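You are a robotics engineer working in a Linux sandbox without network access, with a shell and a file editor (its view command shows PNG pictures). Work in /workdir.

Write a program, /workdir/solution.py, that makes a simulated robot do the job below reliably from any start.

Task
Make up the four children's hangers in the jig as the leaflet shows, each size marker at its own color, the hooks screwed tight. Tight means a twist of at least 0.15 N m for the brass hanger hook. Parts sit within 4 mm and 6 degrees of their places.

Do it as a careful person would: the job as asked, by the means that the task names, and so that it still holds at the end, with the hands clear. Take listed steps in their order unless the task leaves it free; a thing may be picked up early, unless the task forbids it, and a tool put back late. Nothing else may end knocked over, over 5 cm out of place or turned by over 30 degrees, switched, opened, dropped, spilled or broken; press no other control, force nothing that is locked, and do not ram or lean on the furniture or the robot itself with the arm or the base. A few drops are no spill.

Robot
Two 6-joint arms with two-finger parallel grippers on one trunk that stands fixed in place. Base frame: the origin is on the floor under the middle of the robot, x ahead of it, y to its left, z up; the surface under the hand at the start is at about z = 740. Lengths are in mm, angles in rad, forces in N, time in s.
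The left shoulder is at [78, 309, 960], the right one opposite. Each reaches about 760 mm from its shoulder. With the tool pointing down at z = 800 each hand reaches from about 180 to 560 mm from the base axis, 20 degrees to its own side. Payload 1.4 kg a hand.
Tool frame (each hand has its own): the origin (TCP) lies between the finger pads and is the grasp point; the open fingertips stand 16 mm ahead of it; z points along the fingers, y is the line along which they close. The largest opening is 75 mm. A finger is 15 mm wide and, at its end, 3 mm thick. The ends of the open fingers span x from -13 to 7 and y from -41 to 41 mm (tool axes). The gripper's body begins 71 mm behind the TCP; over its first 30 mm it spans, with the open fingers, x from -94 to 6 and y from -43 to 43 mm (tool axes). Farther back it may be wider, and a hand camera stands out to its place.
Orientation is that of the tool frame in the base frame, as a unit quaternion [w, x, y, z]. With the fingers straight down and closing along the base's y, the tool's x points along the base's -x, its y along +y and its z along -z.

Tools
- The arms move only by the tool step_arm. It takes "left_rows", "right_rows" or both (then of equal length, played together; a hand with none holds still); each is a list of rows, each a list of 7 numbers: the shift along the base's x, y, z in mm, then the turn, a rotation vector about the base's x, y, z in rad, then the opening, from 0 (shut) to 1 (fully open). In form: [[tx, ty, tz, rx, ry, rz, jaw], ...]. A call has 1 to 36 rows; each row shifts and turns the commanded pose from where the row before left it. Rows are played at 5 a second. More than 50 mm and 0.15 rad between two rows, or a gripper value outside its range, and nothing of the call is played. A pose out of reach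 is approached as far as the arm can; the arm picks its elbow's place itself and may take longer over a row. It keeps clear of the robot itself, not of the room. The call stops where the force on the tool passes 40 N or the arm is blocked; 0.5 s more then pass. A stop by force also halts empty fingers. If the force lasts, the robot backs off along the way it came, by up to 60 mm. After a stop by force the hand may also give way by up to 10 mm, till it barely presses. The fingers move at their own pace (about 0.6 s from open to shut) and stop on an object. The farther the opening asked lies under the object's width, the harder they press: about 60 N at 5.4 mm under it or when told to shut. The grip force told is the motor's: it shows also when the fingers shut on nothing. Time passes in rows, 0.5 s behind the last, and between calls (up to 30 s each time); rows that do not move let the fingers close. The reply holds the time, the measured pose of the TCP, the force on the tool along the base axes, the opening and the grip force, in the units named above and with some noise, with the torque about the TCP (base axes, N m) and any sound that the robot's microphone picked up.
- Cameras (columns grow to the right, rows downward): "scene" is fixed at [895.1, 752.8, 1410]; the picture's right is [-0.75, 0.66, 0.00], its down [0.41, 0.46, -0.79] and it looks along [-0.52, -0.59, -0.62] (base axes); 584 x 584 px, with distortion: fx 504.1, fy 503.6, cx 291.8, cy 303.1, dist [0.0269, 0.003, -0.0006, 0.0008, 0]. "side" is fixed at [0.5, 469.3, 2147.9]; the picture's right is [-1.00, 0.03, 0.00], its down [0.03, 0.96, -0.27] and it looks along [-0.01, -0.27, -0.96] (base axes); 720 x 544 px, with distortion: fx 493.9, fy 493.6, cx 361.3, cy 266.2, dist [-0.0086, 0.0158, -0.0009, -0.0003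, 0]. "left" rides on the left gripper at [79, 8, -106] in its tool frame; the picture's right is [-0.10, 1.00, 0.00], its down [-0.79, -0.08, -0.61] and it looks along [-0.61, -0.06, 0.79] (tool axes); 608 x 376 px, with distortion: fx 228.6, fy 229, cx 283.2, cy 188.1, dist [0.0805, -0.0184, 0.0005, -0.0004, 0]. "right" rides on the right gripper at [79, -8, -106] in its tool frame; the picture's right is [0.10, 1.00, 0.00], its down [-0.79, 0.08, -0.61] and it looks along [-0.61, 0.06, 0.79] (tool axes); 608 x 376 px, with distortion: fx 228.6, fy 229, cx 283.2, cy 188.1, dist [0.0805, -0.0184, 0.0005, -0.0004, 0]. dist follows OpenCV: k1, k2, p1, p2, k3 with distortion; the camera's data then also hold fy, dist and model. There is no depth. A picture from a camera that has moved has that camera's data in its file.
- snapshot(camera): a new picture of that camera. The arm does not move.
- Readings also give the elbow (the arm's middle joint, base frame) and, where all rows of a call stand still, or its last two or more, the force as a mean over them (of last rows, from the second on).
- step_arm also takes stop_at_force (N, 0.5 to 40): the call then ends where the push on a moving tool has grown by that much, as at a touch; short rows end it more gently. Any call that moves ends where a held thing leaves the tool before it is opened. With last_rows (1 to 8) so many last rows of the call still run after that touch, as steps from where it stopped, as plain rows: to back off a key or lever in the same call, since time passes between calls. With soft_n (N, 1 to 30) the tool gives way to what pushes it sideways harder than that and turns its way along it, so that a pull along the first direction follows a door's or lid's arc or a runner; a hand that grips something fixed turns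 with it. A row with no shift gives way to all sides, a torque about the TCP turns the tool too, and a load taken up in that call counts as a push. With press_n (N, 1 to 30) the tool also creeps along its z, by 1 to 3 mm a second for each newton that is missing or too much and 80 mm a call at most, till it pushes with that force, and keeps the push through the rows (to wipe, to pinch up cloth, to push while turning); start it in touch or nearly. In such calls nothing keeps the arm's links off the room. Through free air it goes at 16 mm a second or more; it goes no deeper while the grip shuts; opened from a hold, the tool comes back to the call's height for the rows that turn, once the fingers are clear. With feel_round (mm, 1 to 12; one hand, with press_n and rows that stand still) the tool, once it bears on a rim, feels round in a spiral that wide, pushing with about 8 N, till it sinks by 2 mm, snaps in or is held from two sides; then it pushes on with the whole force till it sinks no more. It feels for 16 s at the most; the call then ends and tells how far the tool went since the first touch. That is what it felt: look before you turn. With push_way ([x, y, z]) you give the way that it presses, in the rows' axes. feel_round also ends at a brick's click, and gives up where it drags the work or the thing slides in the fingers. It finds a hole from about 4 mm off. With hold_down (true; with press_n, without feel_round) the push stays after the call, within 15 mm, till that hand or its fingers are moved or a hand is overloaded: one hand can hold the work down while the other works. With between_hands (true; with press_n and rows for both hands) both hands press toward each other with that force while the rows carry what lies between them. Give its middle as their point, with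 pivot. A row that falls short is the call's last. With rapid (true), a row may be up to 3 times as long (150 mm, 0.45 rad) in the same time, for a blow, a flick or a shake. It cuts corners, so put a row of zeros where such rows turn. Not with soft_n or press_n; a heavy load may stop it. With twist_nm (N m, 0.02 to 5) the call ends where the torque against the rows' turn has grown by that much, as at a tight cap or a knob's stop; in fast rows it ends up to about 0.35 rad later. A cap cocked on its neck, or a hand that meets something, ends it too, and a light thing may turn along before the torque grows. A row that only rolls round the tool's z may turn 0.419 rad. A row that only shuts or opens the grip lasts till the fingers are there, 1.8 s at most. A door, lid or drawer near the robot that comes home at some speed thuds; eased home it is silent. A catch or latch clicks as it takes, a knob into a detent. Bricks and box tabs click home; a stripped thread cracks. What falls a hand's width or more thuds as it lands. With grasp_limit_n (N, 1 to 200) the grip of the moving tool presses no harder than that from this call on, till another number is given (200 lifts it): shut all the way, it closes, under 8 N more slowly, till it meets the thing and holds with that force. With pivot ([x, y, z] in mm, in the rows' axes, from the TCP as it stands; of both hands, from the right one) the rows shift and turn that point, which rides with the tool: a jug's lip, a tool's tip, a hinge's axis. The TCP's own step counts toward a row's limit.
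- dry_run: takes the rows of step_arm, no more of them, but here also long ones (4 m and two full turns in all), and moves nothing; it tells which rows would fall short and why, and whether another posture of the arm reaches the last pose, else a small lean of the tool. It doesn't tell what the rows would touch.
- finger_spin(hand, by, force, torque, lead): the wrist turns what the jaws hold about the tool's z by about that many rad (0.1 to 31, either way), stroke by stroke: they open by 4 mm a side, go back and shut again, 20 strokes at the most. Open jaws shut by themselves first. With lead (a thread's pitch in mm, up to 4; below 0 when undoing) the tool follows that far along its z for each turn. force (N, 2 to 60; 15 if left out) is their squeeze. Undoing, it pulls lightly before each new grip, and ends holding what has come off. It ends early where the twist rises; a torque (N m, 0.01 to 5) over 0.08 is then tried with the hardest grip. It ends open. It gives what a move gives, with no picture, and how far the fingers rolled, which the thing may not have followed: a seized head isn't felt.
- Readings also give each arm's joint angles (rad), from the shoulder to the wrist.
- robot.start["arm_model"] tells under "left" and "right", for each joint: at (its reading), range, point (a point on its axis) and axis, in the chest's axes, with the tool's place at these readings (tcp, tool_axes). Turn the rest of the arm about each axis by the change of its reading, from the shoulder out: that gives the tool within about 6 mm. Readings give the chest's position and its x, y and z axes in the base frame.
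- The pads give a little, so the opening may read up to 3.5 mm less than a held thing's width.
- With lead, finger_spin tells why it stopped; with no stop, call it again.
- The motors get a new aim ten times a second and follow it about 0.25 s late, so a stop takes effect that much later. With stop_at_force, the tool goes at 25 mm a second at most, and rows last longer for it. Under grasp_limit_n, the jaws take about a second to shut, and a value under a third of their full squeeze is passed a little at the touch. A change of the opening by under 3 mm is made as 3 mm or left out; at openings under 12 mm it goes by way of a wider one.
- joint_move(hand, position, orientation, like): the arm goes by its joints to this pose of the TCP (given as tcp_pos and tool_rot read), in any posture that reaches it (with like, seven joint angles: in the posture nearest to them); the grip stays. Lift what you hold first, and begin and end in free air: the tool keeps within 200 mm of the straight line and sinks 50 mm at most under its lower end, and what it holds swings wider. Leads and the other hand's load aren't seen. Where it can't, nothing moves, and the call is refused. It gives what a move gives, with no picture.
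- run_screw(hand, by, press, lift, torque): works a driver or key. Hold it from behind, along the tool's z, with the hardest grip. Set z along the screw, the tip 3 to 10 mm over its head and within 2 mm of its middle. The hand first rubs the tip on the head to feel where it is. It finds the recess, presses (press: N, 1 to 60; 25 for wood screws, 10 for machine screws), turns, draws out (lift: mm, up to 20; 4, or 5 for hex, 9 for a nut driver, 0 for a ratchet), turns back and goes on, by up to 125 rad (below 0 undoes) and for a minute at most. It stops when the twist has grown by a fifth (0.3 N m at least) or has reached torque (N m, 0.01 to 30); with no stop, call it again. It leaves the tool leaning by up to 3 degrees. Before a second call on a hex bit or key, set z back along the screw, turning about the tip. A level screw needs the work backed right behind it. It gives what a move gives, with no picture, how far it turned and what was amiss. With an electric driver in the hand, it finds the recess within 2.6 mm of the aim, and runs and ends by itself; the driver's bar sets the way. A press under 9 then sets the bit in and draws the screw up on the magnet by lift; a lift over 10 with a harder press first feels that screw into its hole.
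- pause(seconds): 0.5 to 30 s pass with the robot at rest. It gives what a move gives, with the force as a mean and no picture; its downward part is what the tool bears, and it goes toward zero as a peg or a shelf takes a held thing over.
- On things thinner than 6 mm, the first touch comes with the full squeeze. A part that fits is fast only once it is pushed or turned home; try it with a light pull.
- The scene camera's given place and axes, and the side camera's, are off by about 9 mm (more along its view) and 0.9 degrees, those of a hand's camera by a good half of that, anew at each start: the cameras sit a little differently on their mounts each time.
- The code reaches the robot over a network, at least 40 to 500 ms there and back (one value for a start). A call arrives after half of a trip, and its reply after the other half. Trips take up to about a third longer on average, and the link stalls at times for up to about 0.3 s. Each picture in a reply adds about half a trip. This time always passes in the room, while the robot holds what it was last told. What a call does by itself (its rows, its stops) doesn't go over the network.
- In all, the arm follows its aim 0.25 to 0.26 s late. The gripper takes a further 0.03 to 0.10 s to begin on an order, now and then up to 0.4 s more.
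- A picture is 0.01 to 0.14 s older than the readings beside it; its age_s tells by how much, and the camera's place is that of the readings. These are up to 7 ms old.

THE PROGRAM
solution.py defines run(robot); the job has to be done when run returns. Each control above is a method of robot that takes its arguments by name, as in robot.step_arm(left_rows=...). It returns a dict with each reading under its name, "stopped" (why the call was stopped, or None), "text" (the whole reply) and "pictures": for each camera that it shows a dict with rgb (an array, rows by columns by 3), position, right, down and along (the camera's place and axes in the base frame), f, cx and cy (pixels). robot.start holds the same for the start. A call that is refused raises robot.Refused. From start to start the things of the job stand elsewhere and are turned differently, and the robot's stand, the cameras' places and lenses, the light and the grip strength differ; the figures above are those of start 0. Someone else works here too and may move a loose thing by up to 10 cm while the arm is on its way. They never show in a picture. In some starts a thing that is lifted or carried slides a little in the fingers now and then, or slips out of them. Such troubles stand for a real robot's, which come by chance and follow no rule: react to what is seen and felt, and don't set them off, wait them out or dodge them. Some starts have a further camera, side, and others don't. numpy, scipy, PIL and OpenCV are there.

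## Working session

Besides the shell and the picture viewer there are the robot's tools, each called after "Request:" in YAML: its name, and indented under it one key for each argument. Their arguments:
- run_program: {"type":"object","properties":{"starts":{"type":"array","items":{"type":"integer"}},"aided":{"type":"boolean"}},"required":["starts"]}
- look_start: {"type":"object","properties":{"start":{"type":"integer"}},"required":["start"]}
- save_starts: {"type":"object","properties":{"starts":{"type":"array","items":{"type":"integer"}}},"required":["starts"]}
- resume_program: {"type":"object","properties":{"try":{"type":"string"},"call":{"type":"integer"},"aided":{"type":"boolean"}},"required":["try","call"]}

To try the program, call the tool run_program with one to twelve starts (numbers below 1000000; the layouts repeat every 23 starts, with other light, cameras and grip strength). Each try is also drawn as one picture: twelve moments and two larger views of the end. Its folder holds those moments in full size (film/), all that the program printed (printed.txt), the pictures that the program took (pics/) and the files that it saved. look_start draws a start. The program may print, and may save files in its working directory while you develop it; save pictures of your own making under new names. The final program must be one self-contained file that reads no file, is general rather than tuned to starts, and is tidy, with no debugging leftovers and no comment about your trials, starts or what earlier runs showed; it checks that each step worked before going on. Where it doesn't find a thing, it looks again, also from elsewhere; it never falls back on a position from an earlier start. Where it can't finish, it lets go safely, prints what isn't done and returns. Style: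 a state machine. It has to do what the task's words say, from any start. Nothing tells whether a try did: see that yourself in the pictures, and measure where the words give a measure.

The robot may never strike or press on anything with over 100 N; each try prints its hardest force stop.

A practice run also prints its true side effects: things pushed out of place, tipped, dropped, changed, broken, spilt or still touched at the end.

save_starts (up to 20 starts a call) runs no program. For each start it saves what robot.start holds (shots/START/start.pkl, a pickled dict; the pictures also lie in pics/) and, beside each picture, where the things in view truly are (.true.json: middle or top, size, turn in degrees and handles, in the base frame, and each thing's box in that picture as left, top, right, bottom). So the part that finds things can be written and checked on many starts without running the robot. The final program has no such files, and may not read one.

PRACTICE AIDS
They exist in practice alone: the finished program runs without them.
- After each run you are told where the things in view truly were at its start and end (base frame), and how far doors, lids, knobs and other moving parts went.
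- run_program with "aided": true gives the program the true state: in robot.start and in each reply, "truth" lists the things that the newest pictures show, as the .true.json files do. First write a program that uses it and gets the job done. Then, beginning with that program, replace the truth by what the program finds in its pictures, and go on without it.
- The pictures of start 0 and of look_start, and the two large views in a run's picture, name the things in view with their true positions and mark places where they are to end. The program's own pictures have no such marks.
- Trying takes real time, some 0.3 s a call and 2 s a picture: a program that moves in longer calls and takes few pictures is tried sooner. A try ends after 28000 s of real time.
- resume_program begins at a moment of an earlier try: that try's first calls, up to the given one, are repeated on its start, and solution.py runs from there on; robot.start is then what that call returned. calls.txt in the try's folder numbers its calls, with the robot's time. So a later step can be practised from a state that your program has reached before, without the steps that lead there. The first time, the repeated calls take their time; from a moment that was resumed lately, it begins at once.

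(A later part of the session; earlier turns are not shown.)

```bash
cd /workdir && ls && wc -l src/*.py exp/*.py *.py && cat src/a_geom.py src/b_shape.py src/c_models.py
```

```text
__pycache__
build.sh
dev.py
exp
lib0.py
mock.py
pics
replay.py
runs
shots
solution.py
src
start0
tmp
   188 src/a_geom.py
   185 src/b_shape.py
   115 src/c_models.py
   162 src/d_pic.py
   197 src/e_rig.py
   190 src/f_arm.py
   182 src/g_world.py
   177 src/h_parts.py
    65 src/i_grips.py
    75 src/j_skills.py
    47 exp/base.py
    26 exp/e1.py
    28 exp/e10.py
    28 exp/e2.py
    40 exp/e3.py
    23 exp/e4.py
    16 exp/e5.py
    24 exp/e6.py
    23 exp/e7.py
    23 exp/e8.py
    30 exp/e9.py
    35 exp/kin.py
    13 exp/rec.py
    61 exp/state.py
    77 exp/trk.py
    51 dev.py
    30 lib0.py
    26 mock.py
    18 replay.py
  1638 solution.py
  3793 total
import copy
import itertools
import math

import cv2
import numpy as np
from scipy import ndimage
from scipy.interpolate import splev, splprep
from scipy.spatial import ConvexHull
from scipy.spatial.transform import Rotation

# ======================================================================================
# Geometry. Lengths in mm, angles in rad; a pose is a 4 x 4 matrix.
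# ======================================================================================

DEG = math.pi / 180
EX, EY, EZ = np.eye(3)
TABLE = 740.0
HANDS = ("left", "right")
SIDE = {"left": 1.0, "right": -1.0}


def norm(v):
    return float(np.linalg.norm(v))


def unit(v):
    v = np.asarray(v, float)
    return v / np.maximum(np.linalg.norm(v, axis=-1, keepdims=True), 1e-12)


def wrap(angle, period=2 * math.pi):
    return (angle + period / 2) % period - period / 2


def turn(vector):
    """Rotation matrix of a rotation vector."""
    x, y, z = vector
    angle = math.sqrt(x * x + y * y + z * z)
    cross = np.array([[0.0, -z, y], [z, 0.0, -x], [-y, x, 0.0]])
    if angle < 1e-9:
        return np.eye(3) + cross
    return np.eye(3) + math.sin(angle) / angle * cross + (1 - math.cos(angle)) / angle ** 2 * cross @ cross


def turn_vector(matrix):
    return Rotation.from_matrix(matrix).as_rotvec()


def turn_between(a, b):
    """The smallest rotation that takes direction a to direction b."""
    a, b = unit(a), unit(b)
    axis = np.cross(a, b)
    if norm(axis) < 1e-9:
        axis = np.cross(a, EX if abs(a[0]) < 0.9 else EY)
    return turn(unit(axis) * math.acos(np.clip(a @ b, -1, 1)))


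def pose(position=(0, 0, 0), rotation=None):
    result = np.eye(4)
    result[:3, 3] = position
    if rotation is not None:
        result[:3, :3] = rotation
    return result


def flat_pose(x, y, z, yaw):
    return pose((x, y, z), turn(EZ * yaw))


def inverse(frame):
    return pose(-frame[:3, :3].T @ frame[:3, 3], frame[:3, :3].T)


def apply(frame, points):
    return np.asarray(points, float) @ frame[:3, :3].T + frame[:3, 3]


def nudge(frame, step):
    """The frame shifted (step[:3]) and turned (step[3:]) in its own axes."""
    return frame @ pose(step[:3], turn(step[3:]))


def difference(a, b):
    """The step for which nudge(a, step) is b."""
    relative = inverse(a) @ b
    return np.r_[relative[:3, 3], turn_vector(relative[:3, :3])]


def shifted(frame, shift):
    return pose(frame[:3, 3] + shift, frame[:3, :3])


def turned_about(frame, point, rotation):
    return pose(point + rotation @ (frame[:3, 3] - point), rotation @ frame[:3, :3])


def blend(a, b, share):
    """The pose this share of the straight way from a to b."""
    return pose(a[:3, 3] + share * (b[:3, 3] - a[:3, 3]), turn(share * turn_vector(b[:3, :3] @ a[:3, :3].T)) @ a[:3, :3])


def apart(a, b):
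    """The distance and the angle between two poses."""
    return norm(a[:3, 3] - b[:3, 3]), norm(turn_vector(b[:3, :3] @ a[:3, :3].T))


def heading(direction):
    return math.atan2(direction[1], direction[0])


def level(angle):
    return np.array([math.cos(angle), math.sin(angle), 0.0])


def tilt_of(frame):
    return math.acos(np.clip(frame[2, 2], -1, 1))


def tool_axes(yaw, pitch=0.0, roll=0.0):
    """Fingers down and the camera looking along yaw; pitch swings the fingers that way too."""
    return turn(EZ * yaw) @ turn(-EY * pitch) @ turn(EX * roll) @ np.diag([-1.0, 1.0, -1.0])


# ======================================================================================
# Arm kinematics
# ======================================================================================

JOINT_LOW = np.array([-2.583, -1.535, 0.42, -1.535, 0.035, -2.059])
JOINT_HIGH = np.array([3.019, 2.059, 3.054, 1.535, 3.106, 2.059])
JOINT_HOME = np.array([0, 0, math.pi / 2, 0, math.pi / 2, 0])
JOINT_POINTS = np.array([[0, 0, 0], [20, 0, 0], [20, 0, 264], [265, 0, 324], [339, 0, 324], [339, 0, 324.0]])
TOOL_AT_HOME = pose((505.3, 0, 280), np.array([[0, 0, 1], [0, 1, 0], [-1, 0, 0.0]]))
UPPER_ARM, FOREARM, FOREARM_BEND = 264.0, math.hypot(245, 60), math.atan2(60, 245)
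WRIST_LINK, WRIST_IN_TOOL = 74.0, np.array([-44, 0, -166.3])


def arm_base(hand):
    return np.array([60, 300 * SIDE[hand], 960.0])


def forward(hand, joints):
    """The tool's pose, and a point on and the direction of each joint's axis."""
    side = SIDE[hand]
    frame, points, axes = pose(arm_base(hand)), [], []
    for point, axis, angle in zip(JOINT_POINTS, (-side * EZ, EY, EY, EY, side * EZ, -side * EX), joints - JOINT_HOME):
        points.append(apply(frame, point))
        axes.append(frame[:3, :3] @ axis)
        rotation = turn(axis * angle)
        frame = frame @ pose(point - rotation @ point, rotation)
    return frame @ TOOL_AT_HOME, np.array(points), np.array(axes)


def backward(hand, tool):
    """Joint angles for a pose of the tool (elbow up), or None where it is too far."""
    side = SIDE[hand]
    wx, wy, wz = apply(tool, WRIST_IN_TOOL) - arm_base(hand)
    swing = math.atan2(wy, wx)
    out, across = level(swing), level(swing + math.pi / 2)
    fingers = tool[:3, 2]
    pitch = math.atan2(-fingers[2], fingers @ out)
    far = math.hypot(wx, wy) - JOINT_POINTS[1, 0] - WRIST_LINK * math.cos(pitch)
    high = wz + WRIST_LINK * math.sin(pitch)
    span = math.hypot(far, high)
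    if not 60 < span < UPPER_ARM + FOREARM - 0.5:
        return None
    shoulder = math.atan2(far, high) - math.acos((UPPER_ARM ** 2 + span ** 2 - FOREARM ** 2) / (2 * UPPER_ARM * span))
    elbow = math.pi / 2 + FOREARM_BEND - math.acos((UPPER_ARM ** 2 + FOREARM ** 2 - span ** 2) / (2 * UPPER_ARM * FOREARM))
    up = out * math.sin(pitch) + EZ * math.cos(pitch)
    sideways = math.asin(max(-1.0, min(1.0, fingers @ across)))
    beside = across * math.cos(sideways) - (out * math.cos(pitch) - EZ * math.sin(pitch)) * math.sin(sideways)
    roll = math.atan2(tool[:3, 1] @ up, tool[:3, 1] @ beside)
    return JOINT_HOME + [-side * swing, shoulder, elbow, pitch - shoulder - elbow, side * sideways, -side * roll]


def joint_room(joints):
    """How far the joint nearest to its end is from it; below zero where there is no posture."""
    return -1.0 if joints is None else float(min((joints - JOINT_LOW).min(), (JOINT_HIGH - joints).min()))


def gravity_torques(hand, joints):
    """Rough torques of the arm's own weight about its joints, N m."""
    tool, points, axes = forward(hand, joints)
    weights = np.array([0, 12, 10, 4, 4, 6.0])
    centres = np.array([points[0], points[1:3].mean(0), points[2:4].mean(0), points[3:5].mean(0), points[4],
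                        apply(tool, (-35, 0, -90))])
    levers = np.array([weights[i:] @ (centres[i:] - points[i]) for i in range(6)])
    return (levers[:, 0] * axes[:, 1] - levers[:, 1] * axes[:, 0]) / 1000


# ======================================================================================
# Shapes: unions of convex pieces, each with a tint that sets it off from what is behind it
# ======================================================================================

TINTS = {"any": (0, 0, 0), "dark": (-1, -1, -1), "light": (1, 1, 1), "mat": (-1, 0.6, 0), "wood": (1, 0, -1),
         "cedar": (1, -1, 0), "brass": (0.5, 0.5, -1), "pink": (0.7, -1, 0.3), "yellow": (0.5, 0.5, -1),
         "green": (-0.6, 1, -0.4), "blue": (-1, 0, 1), "wall": (0, 0, 0)}


class Marks:
    """Points on edges: where they are, which way the edge runs, which way is outward, the inner side's tint."""

    def __init__(self, table):
        self.table = table
        self.at, self.along, self.out, self.tint = (table[:, i:i + 3] for i in (0, 3, 6, 9))

    def __len__(self):
        return len(self.table)

    def __getitem__(self, which):
        return Marks(self.table[which])

    @staticmethod
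    def of(at, along, out, tint):
        return Marks(np.hstack(np.broadcast_arrays(at, along, out, unit(TINTS[tint or "any"]))))

    @staticmethod
    def join(many):
        return Marks(np.vstack([np.zeros((0, 12))] + [marks.table for marks in many]))

    @staticmethod
    def line(a, b, out, tint, spacing=4.0):
        a, b = np.array(a, float), np.array(b, float)
        count = max(1, round(norm(b - a) / spacing))
        return Marks.of(a + np.outer((np.arange(count) + 0.5) / count, b - a), unit(b - a), np.array(out, float), tint)

    @staticmethod
    def rectangle(x0, x1, y0, y1, z, tint, spacing=4.0, inset=0.0):
        return Marks.join([Marks.line((x0 + inset, y0, z), (x1 - inset, y0, z), -EY, tint, spacing),
                           Marks.line((x0 + inset, y1, z), (x1 - inset, y1, z), EY, tint, spacing),
                           Marks.line((x0, y0 + inset, z), (x0, y1 - inset, z), -EX, tint, spacing),
                           Marks.line((x1, y0 + inset, z), (x1, y1 - inset, z), EX, tint, spacing)])

    @staticmethod
    def circle(radius, z, tint, count, outward=1.0):
        rim = np.array([level(angle) for angle in np.arange(count) * 2 * math.pi / count])
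        return Marks.of(rim * radius + EZ * z, np.cross(EZ, rim), rim * outward, tint)

    def moved(self, frame):
        rotation = frame[:3, :3].T
        return Marks(np.hstack([apply(frame, self.at), self.along @ rotation, self.out @ rotation, self.tint]))


class Piece:
    """A convex solid. One without a tint only stands in the way."""

    def __init__(self, corners, tint, spacing=4.0):
        hull = ConvexHull(np.asarray(corners, float))
        self.corners, self.tint = hull.points[hull.vertices], tint
        self.planes = np.unique(hull.equations.round(6), axis=0)
        self.centre = (self.corners.min(0) + self.corners.max(0)) / 2
        self.radius = np.linalg.norm(self.corners - self.centre, axis=1).max()
        marks, sides = [], []
        for face, (corner_ids, neighbours) in enumerate(zip(hull.simplices, hull.neighbors)):
            for k, other in enumerate(neighbours):
                pair = hull.equations[[face, other]]
                if other > face and pair[0, :3] @ pair[1, :3] < 0.9999:
                    a, b = hull.points[np.delete(corner_ids, k)]
                    marks.append(Marks.line(a, b, unit(pair[:, :3].sum(0)), tint, spacing))
                    sides += [pair] * len(marks[-1])
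        self.marks, self.sides = Marks.join(marks), np.array(sides)
        rim = self.corners[::max(1, len(self.corners) // 12) | 1]
        self.core = rim + 0.2 * (self.corners.mean(0) - rim)

    def outline(self, eye):
        facing = self.sides @ np.r_[eye, 1.0] > 0
        return self.marks[facing[:, 0] != facing[:, 1]]

    def entry(self, eye, rays):
        """How far along each ray the solid begins; infinite for rays that pass it."""
        result = np.full(len(rays), np.inf)
        offset = self.centre - eye
        near = offset @ offset - (rays @ offset) ** 2 < self.radius ** 2
        if near.any():
            slope = rays[near] @ self.planes[:, :3].T
            reach = -(self.planes @ np.r_[eye, 1.0] + 0.1) / np.where(np.abs(slope) < 1e-9, 1e-9, slope)
            first = np.where(slope < 0, reach, -np.inf).max(1)
            last = np.where(slope >= 0, reach, np.inf).min(1)
            result[near] = np.where((first < last) & (last > 0), first, np.inf)
        return result

    def distance(self, points):
        """At most the points' distance from the solid; below zero inside it."""
        return (points @ self.planes[:, :3].T + self.planes[:, 3]).max(1)


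class Wire:
    """A round wire along a path; it can stand in for a Piece."""

    def __init__(self, path, thickness, tint):
        self.corners, self.half, self.tint = np.asarray(path, float), thickness / 2, tint
        self.marks = Marks.of(self.corners, unit(np.gradient(self.corners, axis=0)), EY, tint)
        self.core = self.corners[1::3]

    def outline(self, eye):
        marks = self.marks[1:-1]
        aside = unit(np.cross(marks.along, marks.at - eye))
        return Marks.join([Marks.of(marks.at + aside * self.half * k, marks.along, aside * k, self.tint) for k in (-1, 1)])

    def entry(self, eye, rays):
        offsets = self.corners - eye
        reach = rays @ offsets.T
        return np.where((offsets ** 2).sum(1) - reach ** 2 < (self.half - 0.1) ** 2, reach, np.inf).min(1)

    def distance(self, points):
        return np.linalg.norm(points[:, None] - self.corners[::2], axis=2).min(1) - self.half


def box(x0, x1, y0, y1, z0, z1, tint, spacing=4.0):
    return Piece(list(itertools.product((x0, x1), (y0, y1), (z0, z1))), tint, spacing)


def lathe(profile, tint, spacing=2.0, sides=24):
    """A solid of revolution about z from (radius, height) pairs."""
    return Piece([level(k * 2 * math.pi / sides) * radius + EZ * z for radius, z in profile for k in range(sides)], tint, spacing)


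def slab(outline, thickness, tint):
    """An outline in the x-z plane, given a thickness along y."""
    return Piece([(x, y, z) for x, z in outline for y in (-thickness / 2, thickness / 2)], tint)


class Shape:
    def __init__(self, pieces, drawn=()):
        self.pieces, self.drawn = list(pieces), Marks.join(drawn)
        points = np.vstack([part for piece in self.pieces for part in (piece.corners, piece.marks.at)])
        self.low, self.high = points.min(0), points.max(0)
        grain = np.clip(norm(self.high - self.low) / 25, 2.0, 9.0)
        self.points = points[np.unique(np.round(points / grain), axis=0, return_index=True)[1]]
        self.middle, self.radius = (self.low + self.high) / 2, norm(self.high - self.low) / 2 + 2
        self.core = np.vstack([np.zeros((0, 3))] + [piece.core for piece in self.pieces if piece.tint])

    def entry(self, eye, rays, tint=None):
        return np.min([np.full(len(rays), np.inf)] + [piece.entry(eye, rays) for piece in self.pieces if tint in (None, piece.tint)], 0)

    def distance(self, points, enough):
        """How near the nearest of these points comes; anything over `enough` is told as that."""
        points = points[((points > self.low - enough) & (points < self.high + enough)).all(1)]
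        return min([enough] + [piece.distance(points).min() for piece in self.pieces]) if len(points) else enough

    def hides(self, eye, points, slack=0.8):
        rays, offset = unit(points - eye), self.middle - eye
        hidden = offset @ offset - (rays @ offset) ** 2 < self.radius ** 2
        if hidden.any():
            hidden[hidden] = self.entry(eye, rays[hidden]) < np.linalg.norm(points[hidden] - eye, axis=1) - slack
        return hidden

    def edges(self, eye):
        """The outline and the drawn edges as they show from this point, all in the shape's frame."""
        found = [self.drawn]
        for tint in dict.fromkeys(piece.tint for piece in self.pieces if piece.tint):
            marks = Marks.join([piece.outline(eye) for piece in self.pieces if piece.tint == tint])
            aside = unit(np.cross(marks.along, marks.at - eye))
            marks.out[:] = aside * np.sign((aside * marks.out).sum(1))[:, None]
            found.append(marks[np.isinf(self.entry(eye, unit(marks.at + 0.6 * marks.out - eye), tint))])
        marks = Marks.join(found)
        return marks[~self.hides(eye, marks.at)]


def gap(these, those, enough=15.0):
    """The least distance between two lists of (shape, pose), up to `enough`."""
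    for a, at in these:
        middle = apply(at, a.middle)
        for b, bt in those:
            if norm(apply(bt, b.middle) - middle) < a.radius + b.radius + enough:
                relative = inverse(bt) @ at
                enough = b.distance(apply(relative, a.points), enough)
                enough = a.distance(apply(inverse(relative), b.points), enough)
    return enough


def lowest(solids):
    return min((shape.points @ frame[2, :3]).min() + frame[2, 3] for shape, frame in solids)


# ======================================================================================
# The gripper and the things of the job
# ======================================================================================

def camera_mount(position, axes):
    u, _, vt = np.linalg.svd(np.array(axes))
    return pose(position, u @ vt)


MOUNT = {"left": camera_mount((79.54, 8.17, -107.31), [[-.09751, -.78698, -.60922], [.99523, -.0772, -.05957], [-.00015, -.61213, .79076]]),
         "right": camera_mount((80.28, -8.55, -107.18), [[.09732, -.78711, -.60909], [.99525, .07708, .05941], [.00019, -.61198, .79087]])}
WIDEST = 75.0
FINGERTIP = 16.0
HOVER = 40.0

COLOURS = ("pink", "yellow", "green", "blue")
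DISCS = ("ring",) + COLOURS
COUNTS = {"body": 4, "ring": 4, **dict.fromkeys(COLOURS, 1), "hook": 4}
# Hues are log(red / green) and log(blue / green), against the table's.
HUES = {"body": (0.22, -0.35), "ring": (0.52, -0.22), "pink": (0.45, 0.17), "yellow": (0.17, -0.9),
        "green": (-0.55, -0.35), "blue": (-0.45, 0.45), "hook": (0.14, -0.58)}
GROUND_HUES = np.float32([(0, 0), (-0.22, -0.05)])
LOOKS_AS_LARGE_AS = {"body": 5000, "ring": 900, **dict.fromkeys(COLOURS, 400), "hook": 650}
SLOTS = (-99.0, -33.0, 33.0, 99.0)
RACK_SLOTS = (-60.0, -20.0, 20.0, 60.0)
PEGS = [(x, y) for x in (0.0, 70.0) for y in SLOTS]
PLATE = 8.0
JIG_PLATE, JIG_TOP, WALLS = 15.0, 62.0, 24.0
BODY_TOP, STUD_TOP, BODY_WIDTH = 62.0, 94.0, 11.0
RING_RADIUS, RING_HEIGHT = 18.0, 9.0
MARKER_RADIUS, MARKER_HEIGHT = 10.5, 16.0
NUT_RADIUS, NUT_HEIGHT, WIRE, LOOP_RADIUS, LOOP_CENTRE = 7.0, 16.0, 3.9, 19.9, 57.6


def finger_shape(side):
    """Cross-sections are (z, front x, back x, inner y, outer y)."""
    sections = [(16, 3.75, -4.5, 0.2, 2.2), (12, 7.5, -8.7, 0.2, 2.65), (7.2, 4.9, -11.4, -0.3, 4.4),
                (-28, 7.9, -44.5, 1.6, 11.8), (-50.6, 4.7, -65.3, 3.5, 25.4)]
    rings = [[(x, y * side, z) for x in (front, back) for y in (inner, outer)] for z, front, back, inner, outer in sections]
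    return Shape([Piece(a + b, "dark", 1.0 if a is rings[0] else 2.0) for a, b in zip(rings, rings[1:])])


def jig_shape(strip):
    """The strip with the colour patches lies on the -y side; without it the jig looks the same both ways round."""
    pieces = [box(-139.7, 139.7, -69.4, 69.4, 0, 15, "dark", 5)]
    drawn, patches = [], [Marks.rectangle(-135.2, 135.2, -67.15, -46.7, 15, "light", 5)]
    for x in SLOTS:
        for side in (-1, 1):
            a, b = sorted((x + side * 7.8, x + side * 11.9))
            pieces.append(box(a, b, -42, 42, 15, 61, "wall", 6))
            drawn.append(Marks.rectangle(a, b, -42, 42, 61, "any", 6))
            patches.append(Marks.line((x + side * 27.1, -62, 15), (x + side * 27.1, -52, 15), EX * side, "dark", 2.5))
    return Shape(pieces, drawn + patches * strip)


def rack_shape():
    return Shape([box(-141.7, 141.7, -85, 85, 0, 6.3, "mat", 5)] + [box(-30, 30, y - 11, y + 11, 6.3, 45, None) for y in RACK_SLOTS])


def mat_shape():
    peg = lathe([(2.15, 6.5), (2.15, 16)], "wood", sides=8).corners
    return Shape([box(-105.1, 105.1, -135.2, 135.2, 0, 6.5, "mat", 5)] + [Piece(peg + (x, y, 0), "wood", 2) for x, y in PEGS])


def body_shape():
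    half = [(0, 34.6), (0, 60.6), (22, 60.6), (128.8, 14), (128.8, 3.5), (119.8, 0)]
    halves = [slab([(side * x, z) for x, z in half], 10.3, "wood") for side in (-1, 1)]
    return Shape(halves + [lathe([(3, 60.6), (3, STUD_TOP)], None, sides=12)])


def disc_shape(radius, height, tint):
    holes = [Marks.circle(3.55, side * height / 2, tint, 12, -1) for side in (-1, 1)]
    return Shape([lathe([(radius, -height / 2), (radius, height / 2)], tint, 3, 32)], holes)


def loop_point(angle):
    return np.array([LOOP_RADIUS * math.cos(angle), 0, LOOP_CENTRE + LOOP_RADIUS * math.sin(angle)])


def hook_shape():
    """The nut's foot is at the origin, the loop stands in the x-z plane and is open toward +x."""
    knots = [(0, 0, NUT_HEIGHT), (0, 0, 20.6), (0, 0, 25.2), (-1.35, 0, 31.7)] + [loop_point(a) for a in np.linspace(215, -34, 12) * DEG]
    path = np.array(splev(np.linspace(0, 1, 64), splprep(np.array(knots).T, s=0)[0])).T
    return Shape([lathe([(NUT_RADIUS, 0), (NUT_RADIUS, NUT_HEIGHT)], "brass", 2, 16), Wire(path, WIRE, "brass")])


def solid_finger(side):
    sections = [(16, 4, -5, 3), (11, 7.5, -10, 3.2), (0, 7.5, -19, 6.2), (-28, 8, -45, 12), (-52, 8, -66, 26), (-71, 8, -66, 26)]
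    rings = [[(x, y * side, z) for x in (front, back) for y in (0, outer)] for z, front, back, outer in sections]
    return Shape([Piece(a + b, None) for a, b in zip(rings, rings[1:])])


def solid_hand(hand):
    """The gripper's body, the wrist, and the camera on its bracket."""
    camera = apply(MOUNT[hand], box(-23, 23, -23, 23, -24, 3, None).corners)
    wrist = lathe([(40, -240), (40, -101)], None, 12, 10).corners + (-44, 0, 0)
    return Shape([box(-94, 8, -45, 45, -101, -62, None), Piece(wrist, None), Piece(camera, None), box(-10, 80, -20, 20, -145, -115, None)])


def hand_solids(hand, tool, opening):
    return [(SOLID_FINGERS[side], tool @ pose(EY * side * opening / 2)) for side in (-1, 1)] + [(SOLID_HANDS[hand], tool)]


SOLID_FINGERS = {side: solid_finger(side) for side in (-1, 1)}
SOLID_HANDS = {hand: solid_hand(hand) for hand in HANDS}
FINGERS = {side: finger_shape(side) for side in (-1, 1)}
PALM = Shape([box(-94, 10, -62, 62, -101, -50, "dark")])
PEGS_ALONE = Shape(mat_shape().pieces[1:])
STRIP = Shape([box(-138, 138, -69, -45, 13, 17, None)])
PLAIN_JIG = jig_shape(False)
SHAPES = {"jig": jig_shape(True), "rack": rack_shape(), "mat": mat_shape(), "body": body_shape(), "hook": hook_shape(),
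          "ring": disc_shape(RING_RADIUS, RING_HEIGHT + 0.2, "cedar"),
          **{colour: disc_shape(MARKER_RADIUS - 0.1, MARKER_HEIGHT + 0.2, colour) for colour in COLOURS}}
```

```bash
cd /workdir && cat src/d_pic.py src/e_rig.py
```

```text
# ======================================================================================
# Pictures and edge fitting
# ======================================================================================

class Picture:
    """A camera's picture with its lens. `camera` is the pose (right, down, along) believed to be true."""

    def __init__(self, data):
        self.rgb = np.asarray(data["rgb"])
        self.height, self.width = self.rgb.shape[:2]
        self.focal = np.array([data["f"], data.get("fy", data["f"])], float)
        self.middle = np.array([data["cx"], data["cy"]], float)
        self.lens = np.array(data.get("dist", np.zeros(5)), float)
        u, _, vt = np.linalg.svd(np.array([data["right"], data["down"], data["along"]], float).T)
        self.told = pose(data["position"], u @ vt)
        self.camera = self.told.copy()
        self.smooth = cv2.GaussianBlur(self.rgb.astype(np.float32), (0, 0), 0.6)
        logs = np.log(self.smooth + 8)
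        self.chroma = logs[..., ::2] - logs[..., 1:2]
        self.blind = np.zeros((self.height, self.width), bool)

    @property
    def eye(self):
        return self.camera[:3, 3]

    def pixels(self, local):
        """Pixels of points given in the camera's frame."""
        depth = np.maximum(local[..., 2], 1e-3)
        x, y = np.clip(local[..., 0] / depth, -4, 4), np.clip(local[..., 1] / depth, -4, 4)
        k1, k2, p1, p2, k3 = self.lens
        r2 = np.minimum(x * x + y * y, 2.6)
        gain = 1 + r2 * (k1 + r2 * (k2 + r2 * k3))
        bent = [x * gain + 2 * p1 * x * y + p2 * (r2 + 2 * x * x), y * gain + p1 * (r2 + 2 * y * y) + 2 * p2 * x * y]
        return np.stack(bent, -1) * self.focal + self.middle

    def project(self, points):
        return self.pixels(apply(inverse(self.camera), points))

    def rays(self, pixels):
        pixels = np.asarray(pixels, float).reshape(-1, 2)
        local = np.c_[(pixels - self.middle) / self.focal, np.ones(len(pixels))]
        for _ in range(8):
            local[:, :2] += (pixels - self.pixels(local)) / self.focal * 0.9
        return unit(local @ self.camera[:3, :3].T)

    def on_level(self, pixels, z):
        rays = self.rays(pixels)
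        return self.eye + rays * ((z - self.eye[2]) / np.minimum(rays[:, 2], -1e-3))[:, None]

    def shows(self, pixels, border=3):
        inside = ((pixels > border) & (pixels < np.array([self.width, self.height]) - 1 - border)).all(-1)
        index = np.clip(np.round(pixels).astype(int), 0, [self.width - 1, self.height - 1])
        return inside & ~self.blind[index[..., 1], index[..., 0]]

    def locate(self, points):
        """The pixels of points in the room, and whether the picture shows them."""
        local = apply(inverse(self.camera), points)
        pixels = self.pixels(local)
        return pixels, self.shows(pixels) & (local[..., 2] > 20)

    def shows_well(self, shape, frame):
        return norm(apply(frame, shape.middle) - self.eye) < 430 and self.locate(apply(frame, shape.core))[1].mean() > 0.7

    @staticmethod
    def sample(image, pixels, mode=cv2.INTER_LINEAR):
        grid = np.atleast_3d(pixels.T).T.astype(np.float32)
        values = cv2.remap(image, grid[..., 0], grid[..., 1], mode, borderMode=cv2.BORDER_REPLICATE)
        return values.reshape(pixels.shape[:-1] + image.shape[2:])

    def cover(self, shape, relative, grow=0):
        """The pixels that a shape takes up; relative is its pose in the camera's frame."""
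        mask = np.zeros((self.height, self.width), np.uint8)
        for piece in shape.pieces:
            local = apply(relative, np.vstack([piece.corners, piece.marks.at[::2]]))
            corners = np.round(self.pixels(local[local[:, 2] > 5]) * 8).astype(np.int32)
            if len(corners) and isinstance(piece, Wire):
                width = round(2 * piece.half * self.focal[0] / max(local[:, 2].mean(), 20))
                cv2.polylines(mask, [corners[:len(piece.corners)]], False, 1, max(1, width), shift=3)
            elif len(corners):
                cv2.fillConvexPoly(mask, cv2.convexHull(corners), 1, shift=3)
        if grow:
            mask = cv2.dilate(mask, cv2.getStructuringElement(cv2.MORPH_ELLIPSE, (2 * grow + 1,) * 2))
        return mask > 0

    def normals(self, marks):
        """Pixels of marks given in the camera's frame, and the outward normals of their edges there."""
        pixels = self.pixels(marks.at)
        along = unit(self.pixels(marks.at + 0.3 * marks.along) - pixels)
        normals = np.c_[-along[:, 1], along[:, 0]]
        outward = ((self.pixels(marks.at + 0.3 * marks.out) - pixels) * normals).sum(1)
        return pixels, normals * np.where(outward < 0, -1, 1)[:, None]

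    def find_edges(self, marks, span):
        """Seek each mark's edge within span pixels. Gives the edge's pixels, its normals and a weight from 0 to 1."""
        pixels, normals = self.normals(marks)
        steps = np.arange(-span - 1, span + 1.01, 0.5)
        grid = pixels[:, None] + normals[:, None] * steps[None, :, None]
        along = np.c_[-normals[:, 1], normals[:, 0]][:, None]
        colours = sum(self.sample(self.smooth, grid + k * along, cv2.INTER_CUBIC) for k in (-0.8, 0, 0.8)) / 3
        drop = colours[:, :-2] - colours[:, 2:]
        strength = np.linalg.norm(drop, axis=2)
        agrees = np.where(marks.tint.any(1)[:, None], (drop * marks.tint[:, None]).sum(2) / (strength + 1e-6), 1.0)
        inner = strength[:, 1:-1]
        peaks = (inner >= strength[:, :-2]) & (inner > strength[:, 2:])
        fitting = np.clip(agrees[:, 1:-1] / 0.15 + 0.3, 0, 1)
        merit = peaks * fitting * np.sqrt(inner) * np.exp(-0.5 * (steps[2:-2] / (0.7 * span)) ** 2)
        rows, best = np.arange(len(marks)), merit.argmax(1)
        a, b, c = (strength[rows, best + k] for k in range(3))
        offset = np.clip(steps[best + 2] + 0.25 * (a - c) / np.minimum(a - 2 * b + c, -1e-6), -span, span)
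        weight = (merit.max(1) > 0) * fitting[rows, best] * np.clip((b - 3) / 14, 0, 1)
        return pixels + normals * offset[:, None], normals, weight

    def visible(self, shape, frame, screens=()):
        """The shape's edge marks in the room that this picture can show; screens are (shape, pose) pairs in the way."""
        marks = shape.edges(apply(inverse(frame), self.eye)).moved(frame)
        marks = marks[self.locate(marks.at)[1]]
        for other, place in screens:
            back = inverse(place)
            marks = marks[~other.hides(apply(back, self.eye), apply(back, marks.at), 2.0)]
        return marks

    def match(self, marks, span):
        """Marks in the room against the picture's edges: errors in pixels, their slopes per mm, and weights."""
        local = marks.moved(inverse(self.camera))
        found, normals, weights = self.find_edges(local, span)
        pixels = self.pixels(local.at)
        slopes = [((self.pixels(local.at + 0.01 * axis) - pixels) * normals).sum(1) / 0.01 for axis in self.camera[:3, :3]]
        errors = ((pixels - found) * normals).sum(1)
        return errors, np.stack(slopes, 1), weights / (1 + (errors / (0.3 * span + 0.1)) ** 2) ** 2

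    def contrast(self, marks, twists, width):
        """For each trial twist of the marks: how well colours this many pixels to either side fit their tints."""
        local = marks.moved(inverse(self.camera))
        _, normals = self.normals(local)
        moved = marks.at + twists[:, None, :3] + np.cross(twists[:, None, 3:], marks.at)
        pixels = self.project(moved)
        image = cv2.GaussianBlur(np.log(self.smooth + 12), (0, 0), 0.45 * width)
        drop = self.sample(image, pixels - normals * width) - self.sample(image, pixels + normals * width)
        grey = np.abs(marks.tint.sum(1)) > 1.5
        merit = np.clip((drop * marks.tint).sum(2) / np.where(grey, 0.9, 0.15), -0.5, 1)
        return (merit * self.shows(pixels)).mean(1)


def twist_about(point, axis):
    """A twist is (shift of the origin, turn); this one turns about an axis through a point."""
    return np.concatenate([np.cross(point, axis), axis], -1)


def twists_at(point, axes=np.eye(3)):
    """Columns: shifts along the axes, then turns about them through the point."""
    return np.vstack([np.c_[axes.T, np.zeros((3, 3))], twist_about(point, axes.T)]).T


def twist_slopes(marks, slopes):
    return np.c_[slopes, np.cross(marks.at, slopes)]


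def agreement(errors, weights):
    """The share of the marks that lie on an edge of the picture."""
    return float(np.mean((np.abs(errors) < 0.8) * np.minimum(1, weights * 2.5))) if len(errors) else 0.0


# ======================================================================================
# Calibration: the arms' errors and the fixtures' places, from the hand cameras' pictures
# ======================================================================================

class View(Picture):
    """A hand camera's picture together with the state of its arm."""

    numbers = itertools.count()

    def __init__(self, data, hand, opening, load=None):
        super().__init__(data)
        self.hand, self.opening, self.load = hand, opening, load
        self.joints = backward(hand, self.told @ inverse(MOUNT[hand]))
        self.tool = self.told @ inverse(MOUNT[hand])
        self.number, self.give = next(View.numbers), np.zeros(6)
        self.seen = {}

    def fingers(self):
        return [(FINGERS[k], self.tool @ pose(EY * k * self.opening / 2)) for k in (-1, 1)]

    def mask_gripper(self, grow, fingers=True, load=True):
        back = inverse(self.camera)
        self.blind = self.cover(PALM, back @ self.tool, grow)
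        for shape, place in self.fingers() if fingers else []:
            self.blind |= self.cover(shape, back @ place, grow)
        if load and self.load:
            self.blind |= self.cover(self.load[0], back @ self.tool @ self.load[1], grow + 3)


class Rig:
    """A Gaussian belief about each arm (joint offsets, sag, play, camera mount) and the fixtures (x, y, yaw)."""

    USUAL = np.r_[[0.0] * 6, np.array([0.06, 0.33, 0.65, 0.3, 0.1]) * DEG, [0.0] * 6]
    ARM = np.r_[np.array([1.2, 1.2, 1.6, 1.8, 1.6, 3.0, 0.04, 0.2, 0.25, 0.5, 0.12]) * DEG, [3.8] * 3, [0.3 * DEG] * 3]
    GIVE = np.array([0.07, 0.07, 0.07, 0.09, 0.09, 0.15]) * DEG
    PLACE = np.array([20.0, 20.0, 5 * DEG])
    PIXEL = 0.8

    def __init__(self):
        size = len(self.ARM)
        self.index = {hand: np.arange(size) + k * size for k, hand in enumerate(HANDS)}
        self.usual, self.spread = np.tile(self.USUAL, 2), np.tile(self.ARM, 2)
        self.values, self.sureness = self.usual, np.diag(self.spread ** -2.0)
        self.fixtures, self.shapes, self.lessons = {}, {}, {}
        self.give = {hand: np.zeros(6) for hand in HANDS}

    def copy(self):
        twin = copy.copy(self)
        vars(twin).update({name: value.copy() for name, value in vars(self).items()})
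        return twin

    def place(self, name, shape, guess, spread=PLACE):
        """Begin a new belief about where a fixture stands."""
        self.fixtures[name], self.shapes[name] = np.arange(3) + len(self.values), shape
        self.usual, self.spread, self.values = np.r_[self.usual, guess], np.r_[self.spread, spread], np.r_[self.values, guess]
        self.solve()

    def pose_of(self, name, values=None):
        x, y, yaw = (self.values if values is None else values)[self.fixtures[name]]
        return flat_pose(x, y, TABLE, yaw)

    @staticmethod
    def bends(hand, joints):
        """How much each of an arm's eleven error terms bends each joint."""
        torques = gravity_torques(hand, joints)
        return np.c_[np.eye(6), np.diag(torques)[:, 1:5], np.eye(6)[5] * np.clip(torques[5] / 0.05, -1, 1)]

    def joint_errors(self, hand, joints):
        return self.bends(hand, joints) @ self.values[self.index[hand][:11]] + self.give[hand]

    def true_tool(self, hand, read):
        joints = backward(hand, read)
        return read if joints is None else forward(hand, joints + self.joint_errors(hand, joints))[0]

    def read_joints(self, hand, tool):
        """The joint readings at which the tool truly has this pose; None if there are none."""
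        joints = backward(hand, tool)
        if joints is None:
            return None
        return joints - self.joint_errors(hand, joints - self.joint_errors(hand, joints))

    def mount(self, hand, values=None):
        return nudge(MOUNT[hand], (self.values if values is None else values)[self.index[hand][11:]])

    def set_view(self, view, values):
        """Put the view where these values say; gives the twists of its tool and of its camera alone, per value."""
        own, bends = self.index[view.hand], self.bends(view.hand, view.joints)
        view.tool, points, axes = forward(view.hand, view.joints + bends @ values[own[:11]] + view.give)
        view.camera = view.tool @ self.mount(view.hand, values)
        arm, mount = np.zeros((2, 6, len(values) + 6))
        arm[:, -6:] = twist_about(points, axes).T
        arm[:, own[:11]] = arm[:, -6:] @ bends
        mount[:, own[11:]] = twists_at(view.eye, view.camera[:3, :3])
        return arm, mount

    def targets(self, view, values, names, screens):
        """For each name: its marks in this view, and their twist against the camera per value."""
        arm, mount = self.set_view(view, values)
        result = {}
        for name in names:
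            if name == "fingers":
                pair = view.fingers()
                result[name] = Marks.join([view.visible(*pair[k], [pair[1 - k]]) for k in (0, 1)]), -mount
            else:
                frame, own = self.pose_of(name, values), np.zeros_like(arm)
                own[:, self.fixtures[name]] = twists_at(frame[:3, 3])[:, [0, 1, 5]]
                others = [(self.shapes[n], self.pose_of(n, values)) for n in self.fixtures if n != name]
                result[name] = view.visible(self.shapes[name], frame, others + screens(self, values)), own - arm - mount
        return {name: pair for name, pair in result.items() if len(pair[0]) >= 25}

    def solve(self):
        """Weigh all lessons together; one that is at odds with the rest counts for less."""
        size = len(self.values)
        lessons = [(np.pad(rows, ((0, 0), (0, size - rows.shape[1]))), sides) for rows, sides in self.lessons.values()]
        for strictness in (0.0, 0.05, 0.3, 0.3):
            self.sureness, evidence = np.diag(self.spread ** -2.0), self.usual / self.spread ** 2
            for rows, sides in lessons:
                weight = 1 / (1 + strictness * np.mean((rows @ self.values - sides) ** 2)) ** 1.5
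                self.sureness += weight * rows.T @ rows
                evidence += weight * rows.T @ sides
            self.values = np.linalg.solve(self.sureness, evidence)

    def search(self, view, names, screens, state, spread, random):
        """Where the belief is vague, move the state to the best of many trial alignments."""
        for name in names:
            view.give = state[-6:]
            target = self.targets(view, state[:-6], [name], screens).get(name)
            if target is None:
                continue
            marks, twists = target
            marks = marks[marks.tint.any(1)]
            marks = marks[::max(1, len(marks) // 90)]
            cover = twists @ spread @ twists.T
            trials = random.multivariate_normal(np.zeros(6), cover, 1200, method="eigh")
            moves = view.project(marks.at + trials[:40, None, :3] + np.cross(trials[:40, None, 3:], marks.at)) - view.project(marks.at)
            doubt = math.sqrt(np.mean(moves ** 2)) if len(marks) > 15 else 0.0
            if doubt < 1.2:
                continue
            width, best, scale = float(np.clip(0.5 * doubt, 2, 10)), np.zeros((1, 6)), 1.0
            for _ in range(5):
                tried = np.vstack([best, best[random.integers(len(best), size=len(trials))] + trials * scale])
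                merit = view.contrast(marks, tried, width)
                best = tried[np.argsort(-merit)[:10]]
                trials = random.permutation(trials)[:500]
                width, scale = max(1.5, 0.62 * width), 0.55 * scale
            if merit.max() > 0.3:
                gain = spread @ twists.T @ np.linalg.inv(cover + 1e-9 * np.diag(np.diag(cover)))
                state = state + gain @ best[0]
                spread = spread - 0.97 * gain @ twists @ spread
        return state

    def align(self, view, names, screens, state, prior):
        """Lay the fixtures on the view's edges. Gives a merit, how well each agrees, and equations for the state."""
        mean, seen = np.r_[self.values, np.zeros(6)], {}
        for span in (4, 3, 2.5, 2, 2):
            view.give = state[-6:]
            rows, sides, merit, seen = [np.zeros((0, len(mean)))], [np.zeros(0)], 0.0, {}
            for name, (marks, twists) in self.targets(view, state[:-6], names, screens).items():
                errors, slopes, weights = view.match(marks, span)
                seen[name] = agreement(errors, weights)
                merit += seen[name] * math.sqrt(len(marks))
                if span > 2 or seen[name] > 0.38:
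                    roots = np.sqrt(weights / (1 + weights.sum() / 150)) / self.PIXEL
                    q, r = np.linalg.qr(twist_slopes(marks, slopes) * roots[:, None])
                    rows.append(r @ twists)
                    sides.append(rows[-1] @ state - q.T @ (errors * roots))
            rows, sides = np.vstack(rows), np.concatenate(sides)
            state = np.linalg.solve(prior + rows.T @ rows, prior @ mean + rows.T @ sides)
        return merit, seen, rows, sides

    def learn(self, view, names, screens=lambda rig, values: []):
        """Align the view with these fixtures and keep what it shows. view.seen tells how well each agreed."""
        starts = [] if view.number not in self.lessons else [np.r_[self.values, view.give]]
        self.lessons.pop(view.number, None)
        self.solve()
        mean, random, results = np.r_[self.values, np.zeros(6)], np.random.default_rng(view.number), []
        self.set_view(view, self.values)
        view.mask_gripper(4, "fingers" not in names)
        for doubt in (1.3, 1.3, 2.0, 3.0):
            prior = np.pad(self.sureness / doubt ** 2, (0, 6))
            prior[-6:, -6:] = np.diag((2 * doubt * self.GIVE) ** -2.0)
            state = starts.pop() if starts else self.search(view, random.permutation(names), screens, mean, np.linalg.inv(prior), random)
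            results.append(self.align(view, names, screens, state, prior))
            if min(results[-1][1].values(), default=1) > 0.52:
                break
        _, view.seen, rows, sides = max(results, key=lambda result: result[0])
        play = rows[:, -6:] * self.GIVE
        whiten = np.linalg.inv(np.linalg.cholesky(np.eye(len(rows)) + play @ play.T))
        if len(rows):
            self.lessons[view.number] = whiten @ rows[:, :-6], whiten @ sides
            self.solve()
        view.give = self.GIVE * (play.T @ whiten.T @ whiten @ (sides - rows[:, :-6] @ self.values))
        self.give[view.hand] = view.give
        self.set_view(view, self.values)
        view.mask_gripper(3)
```

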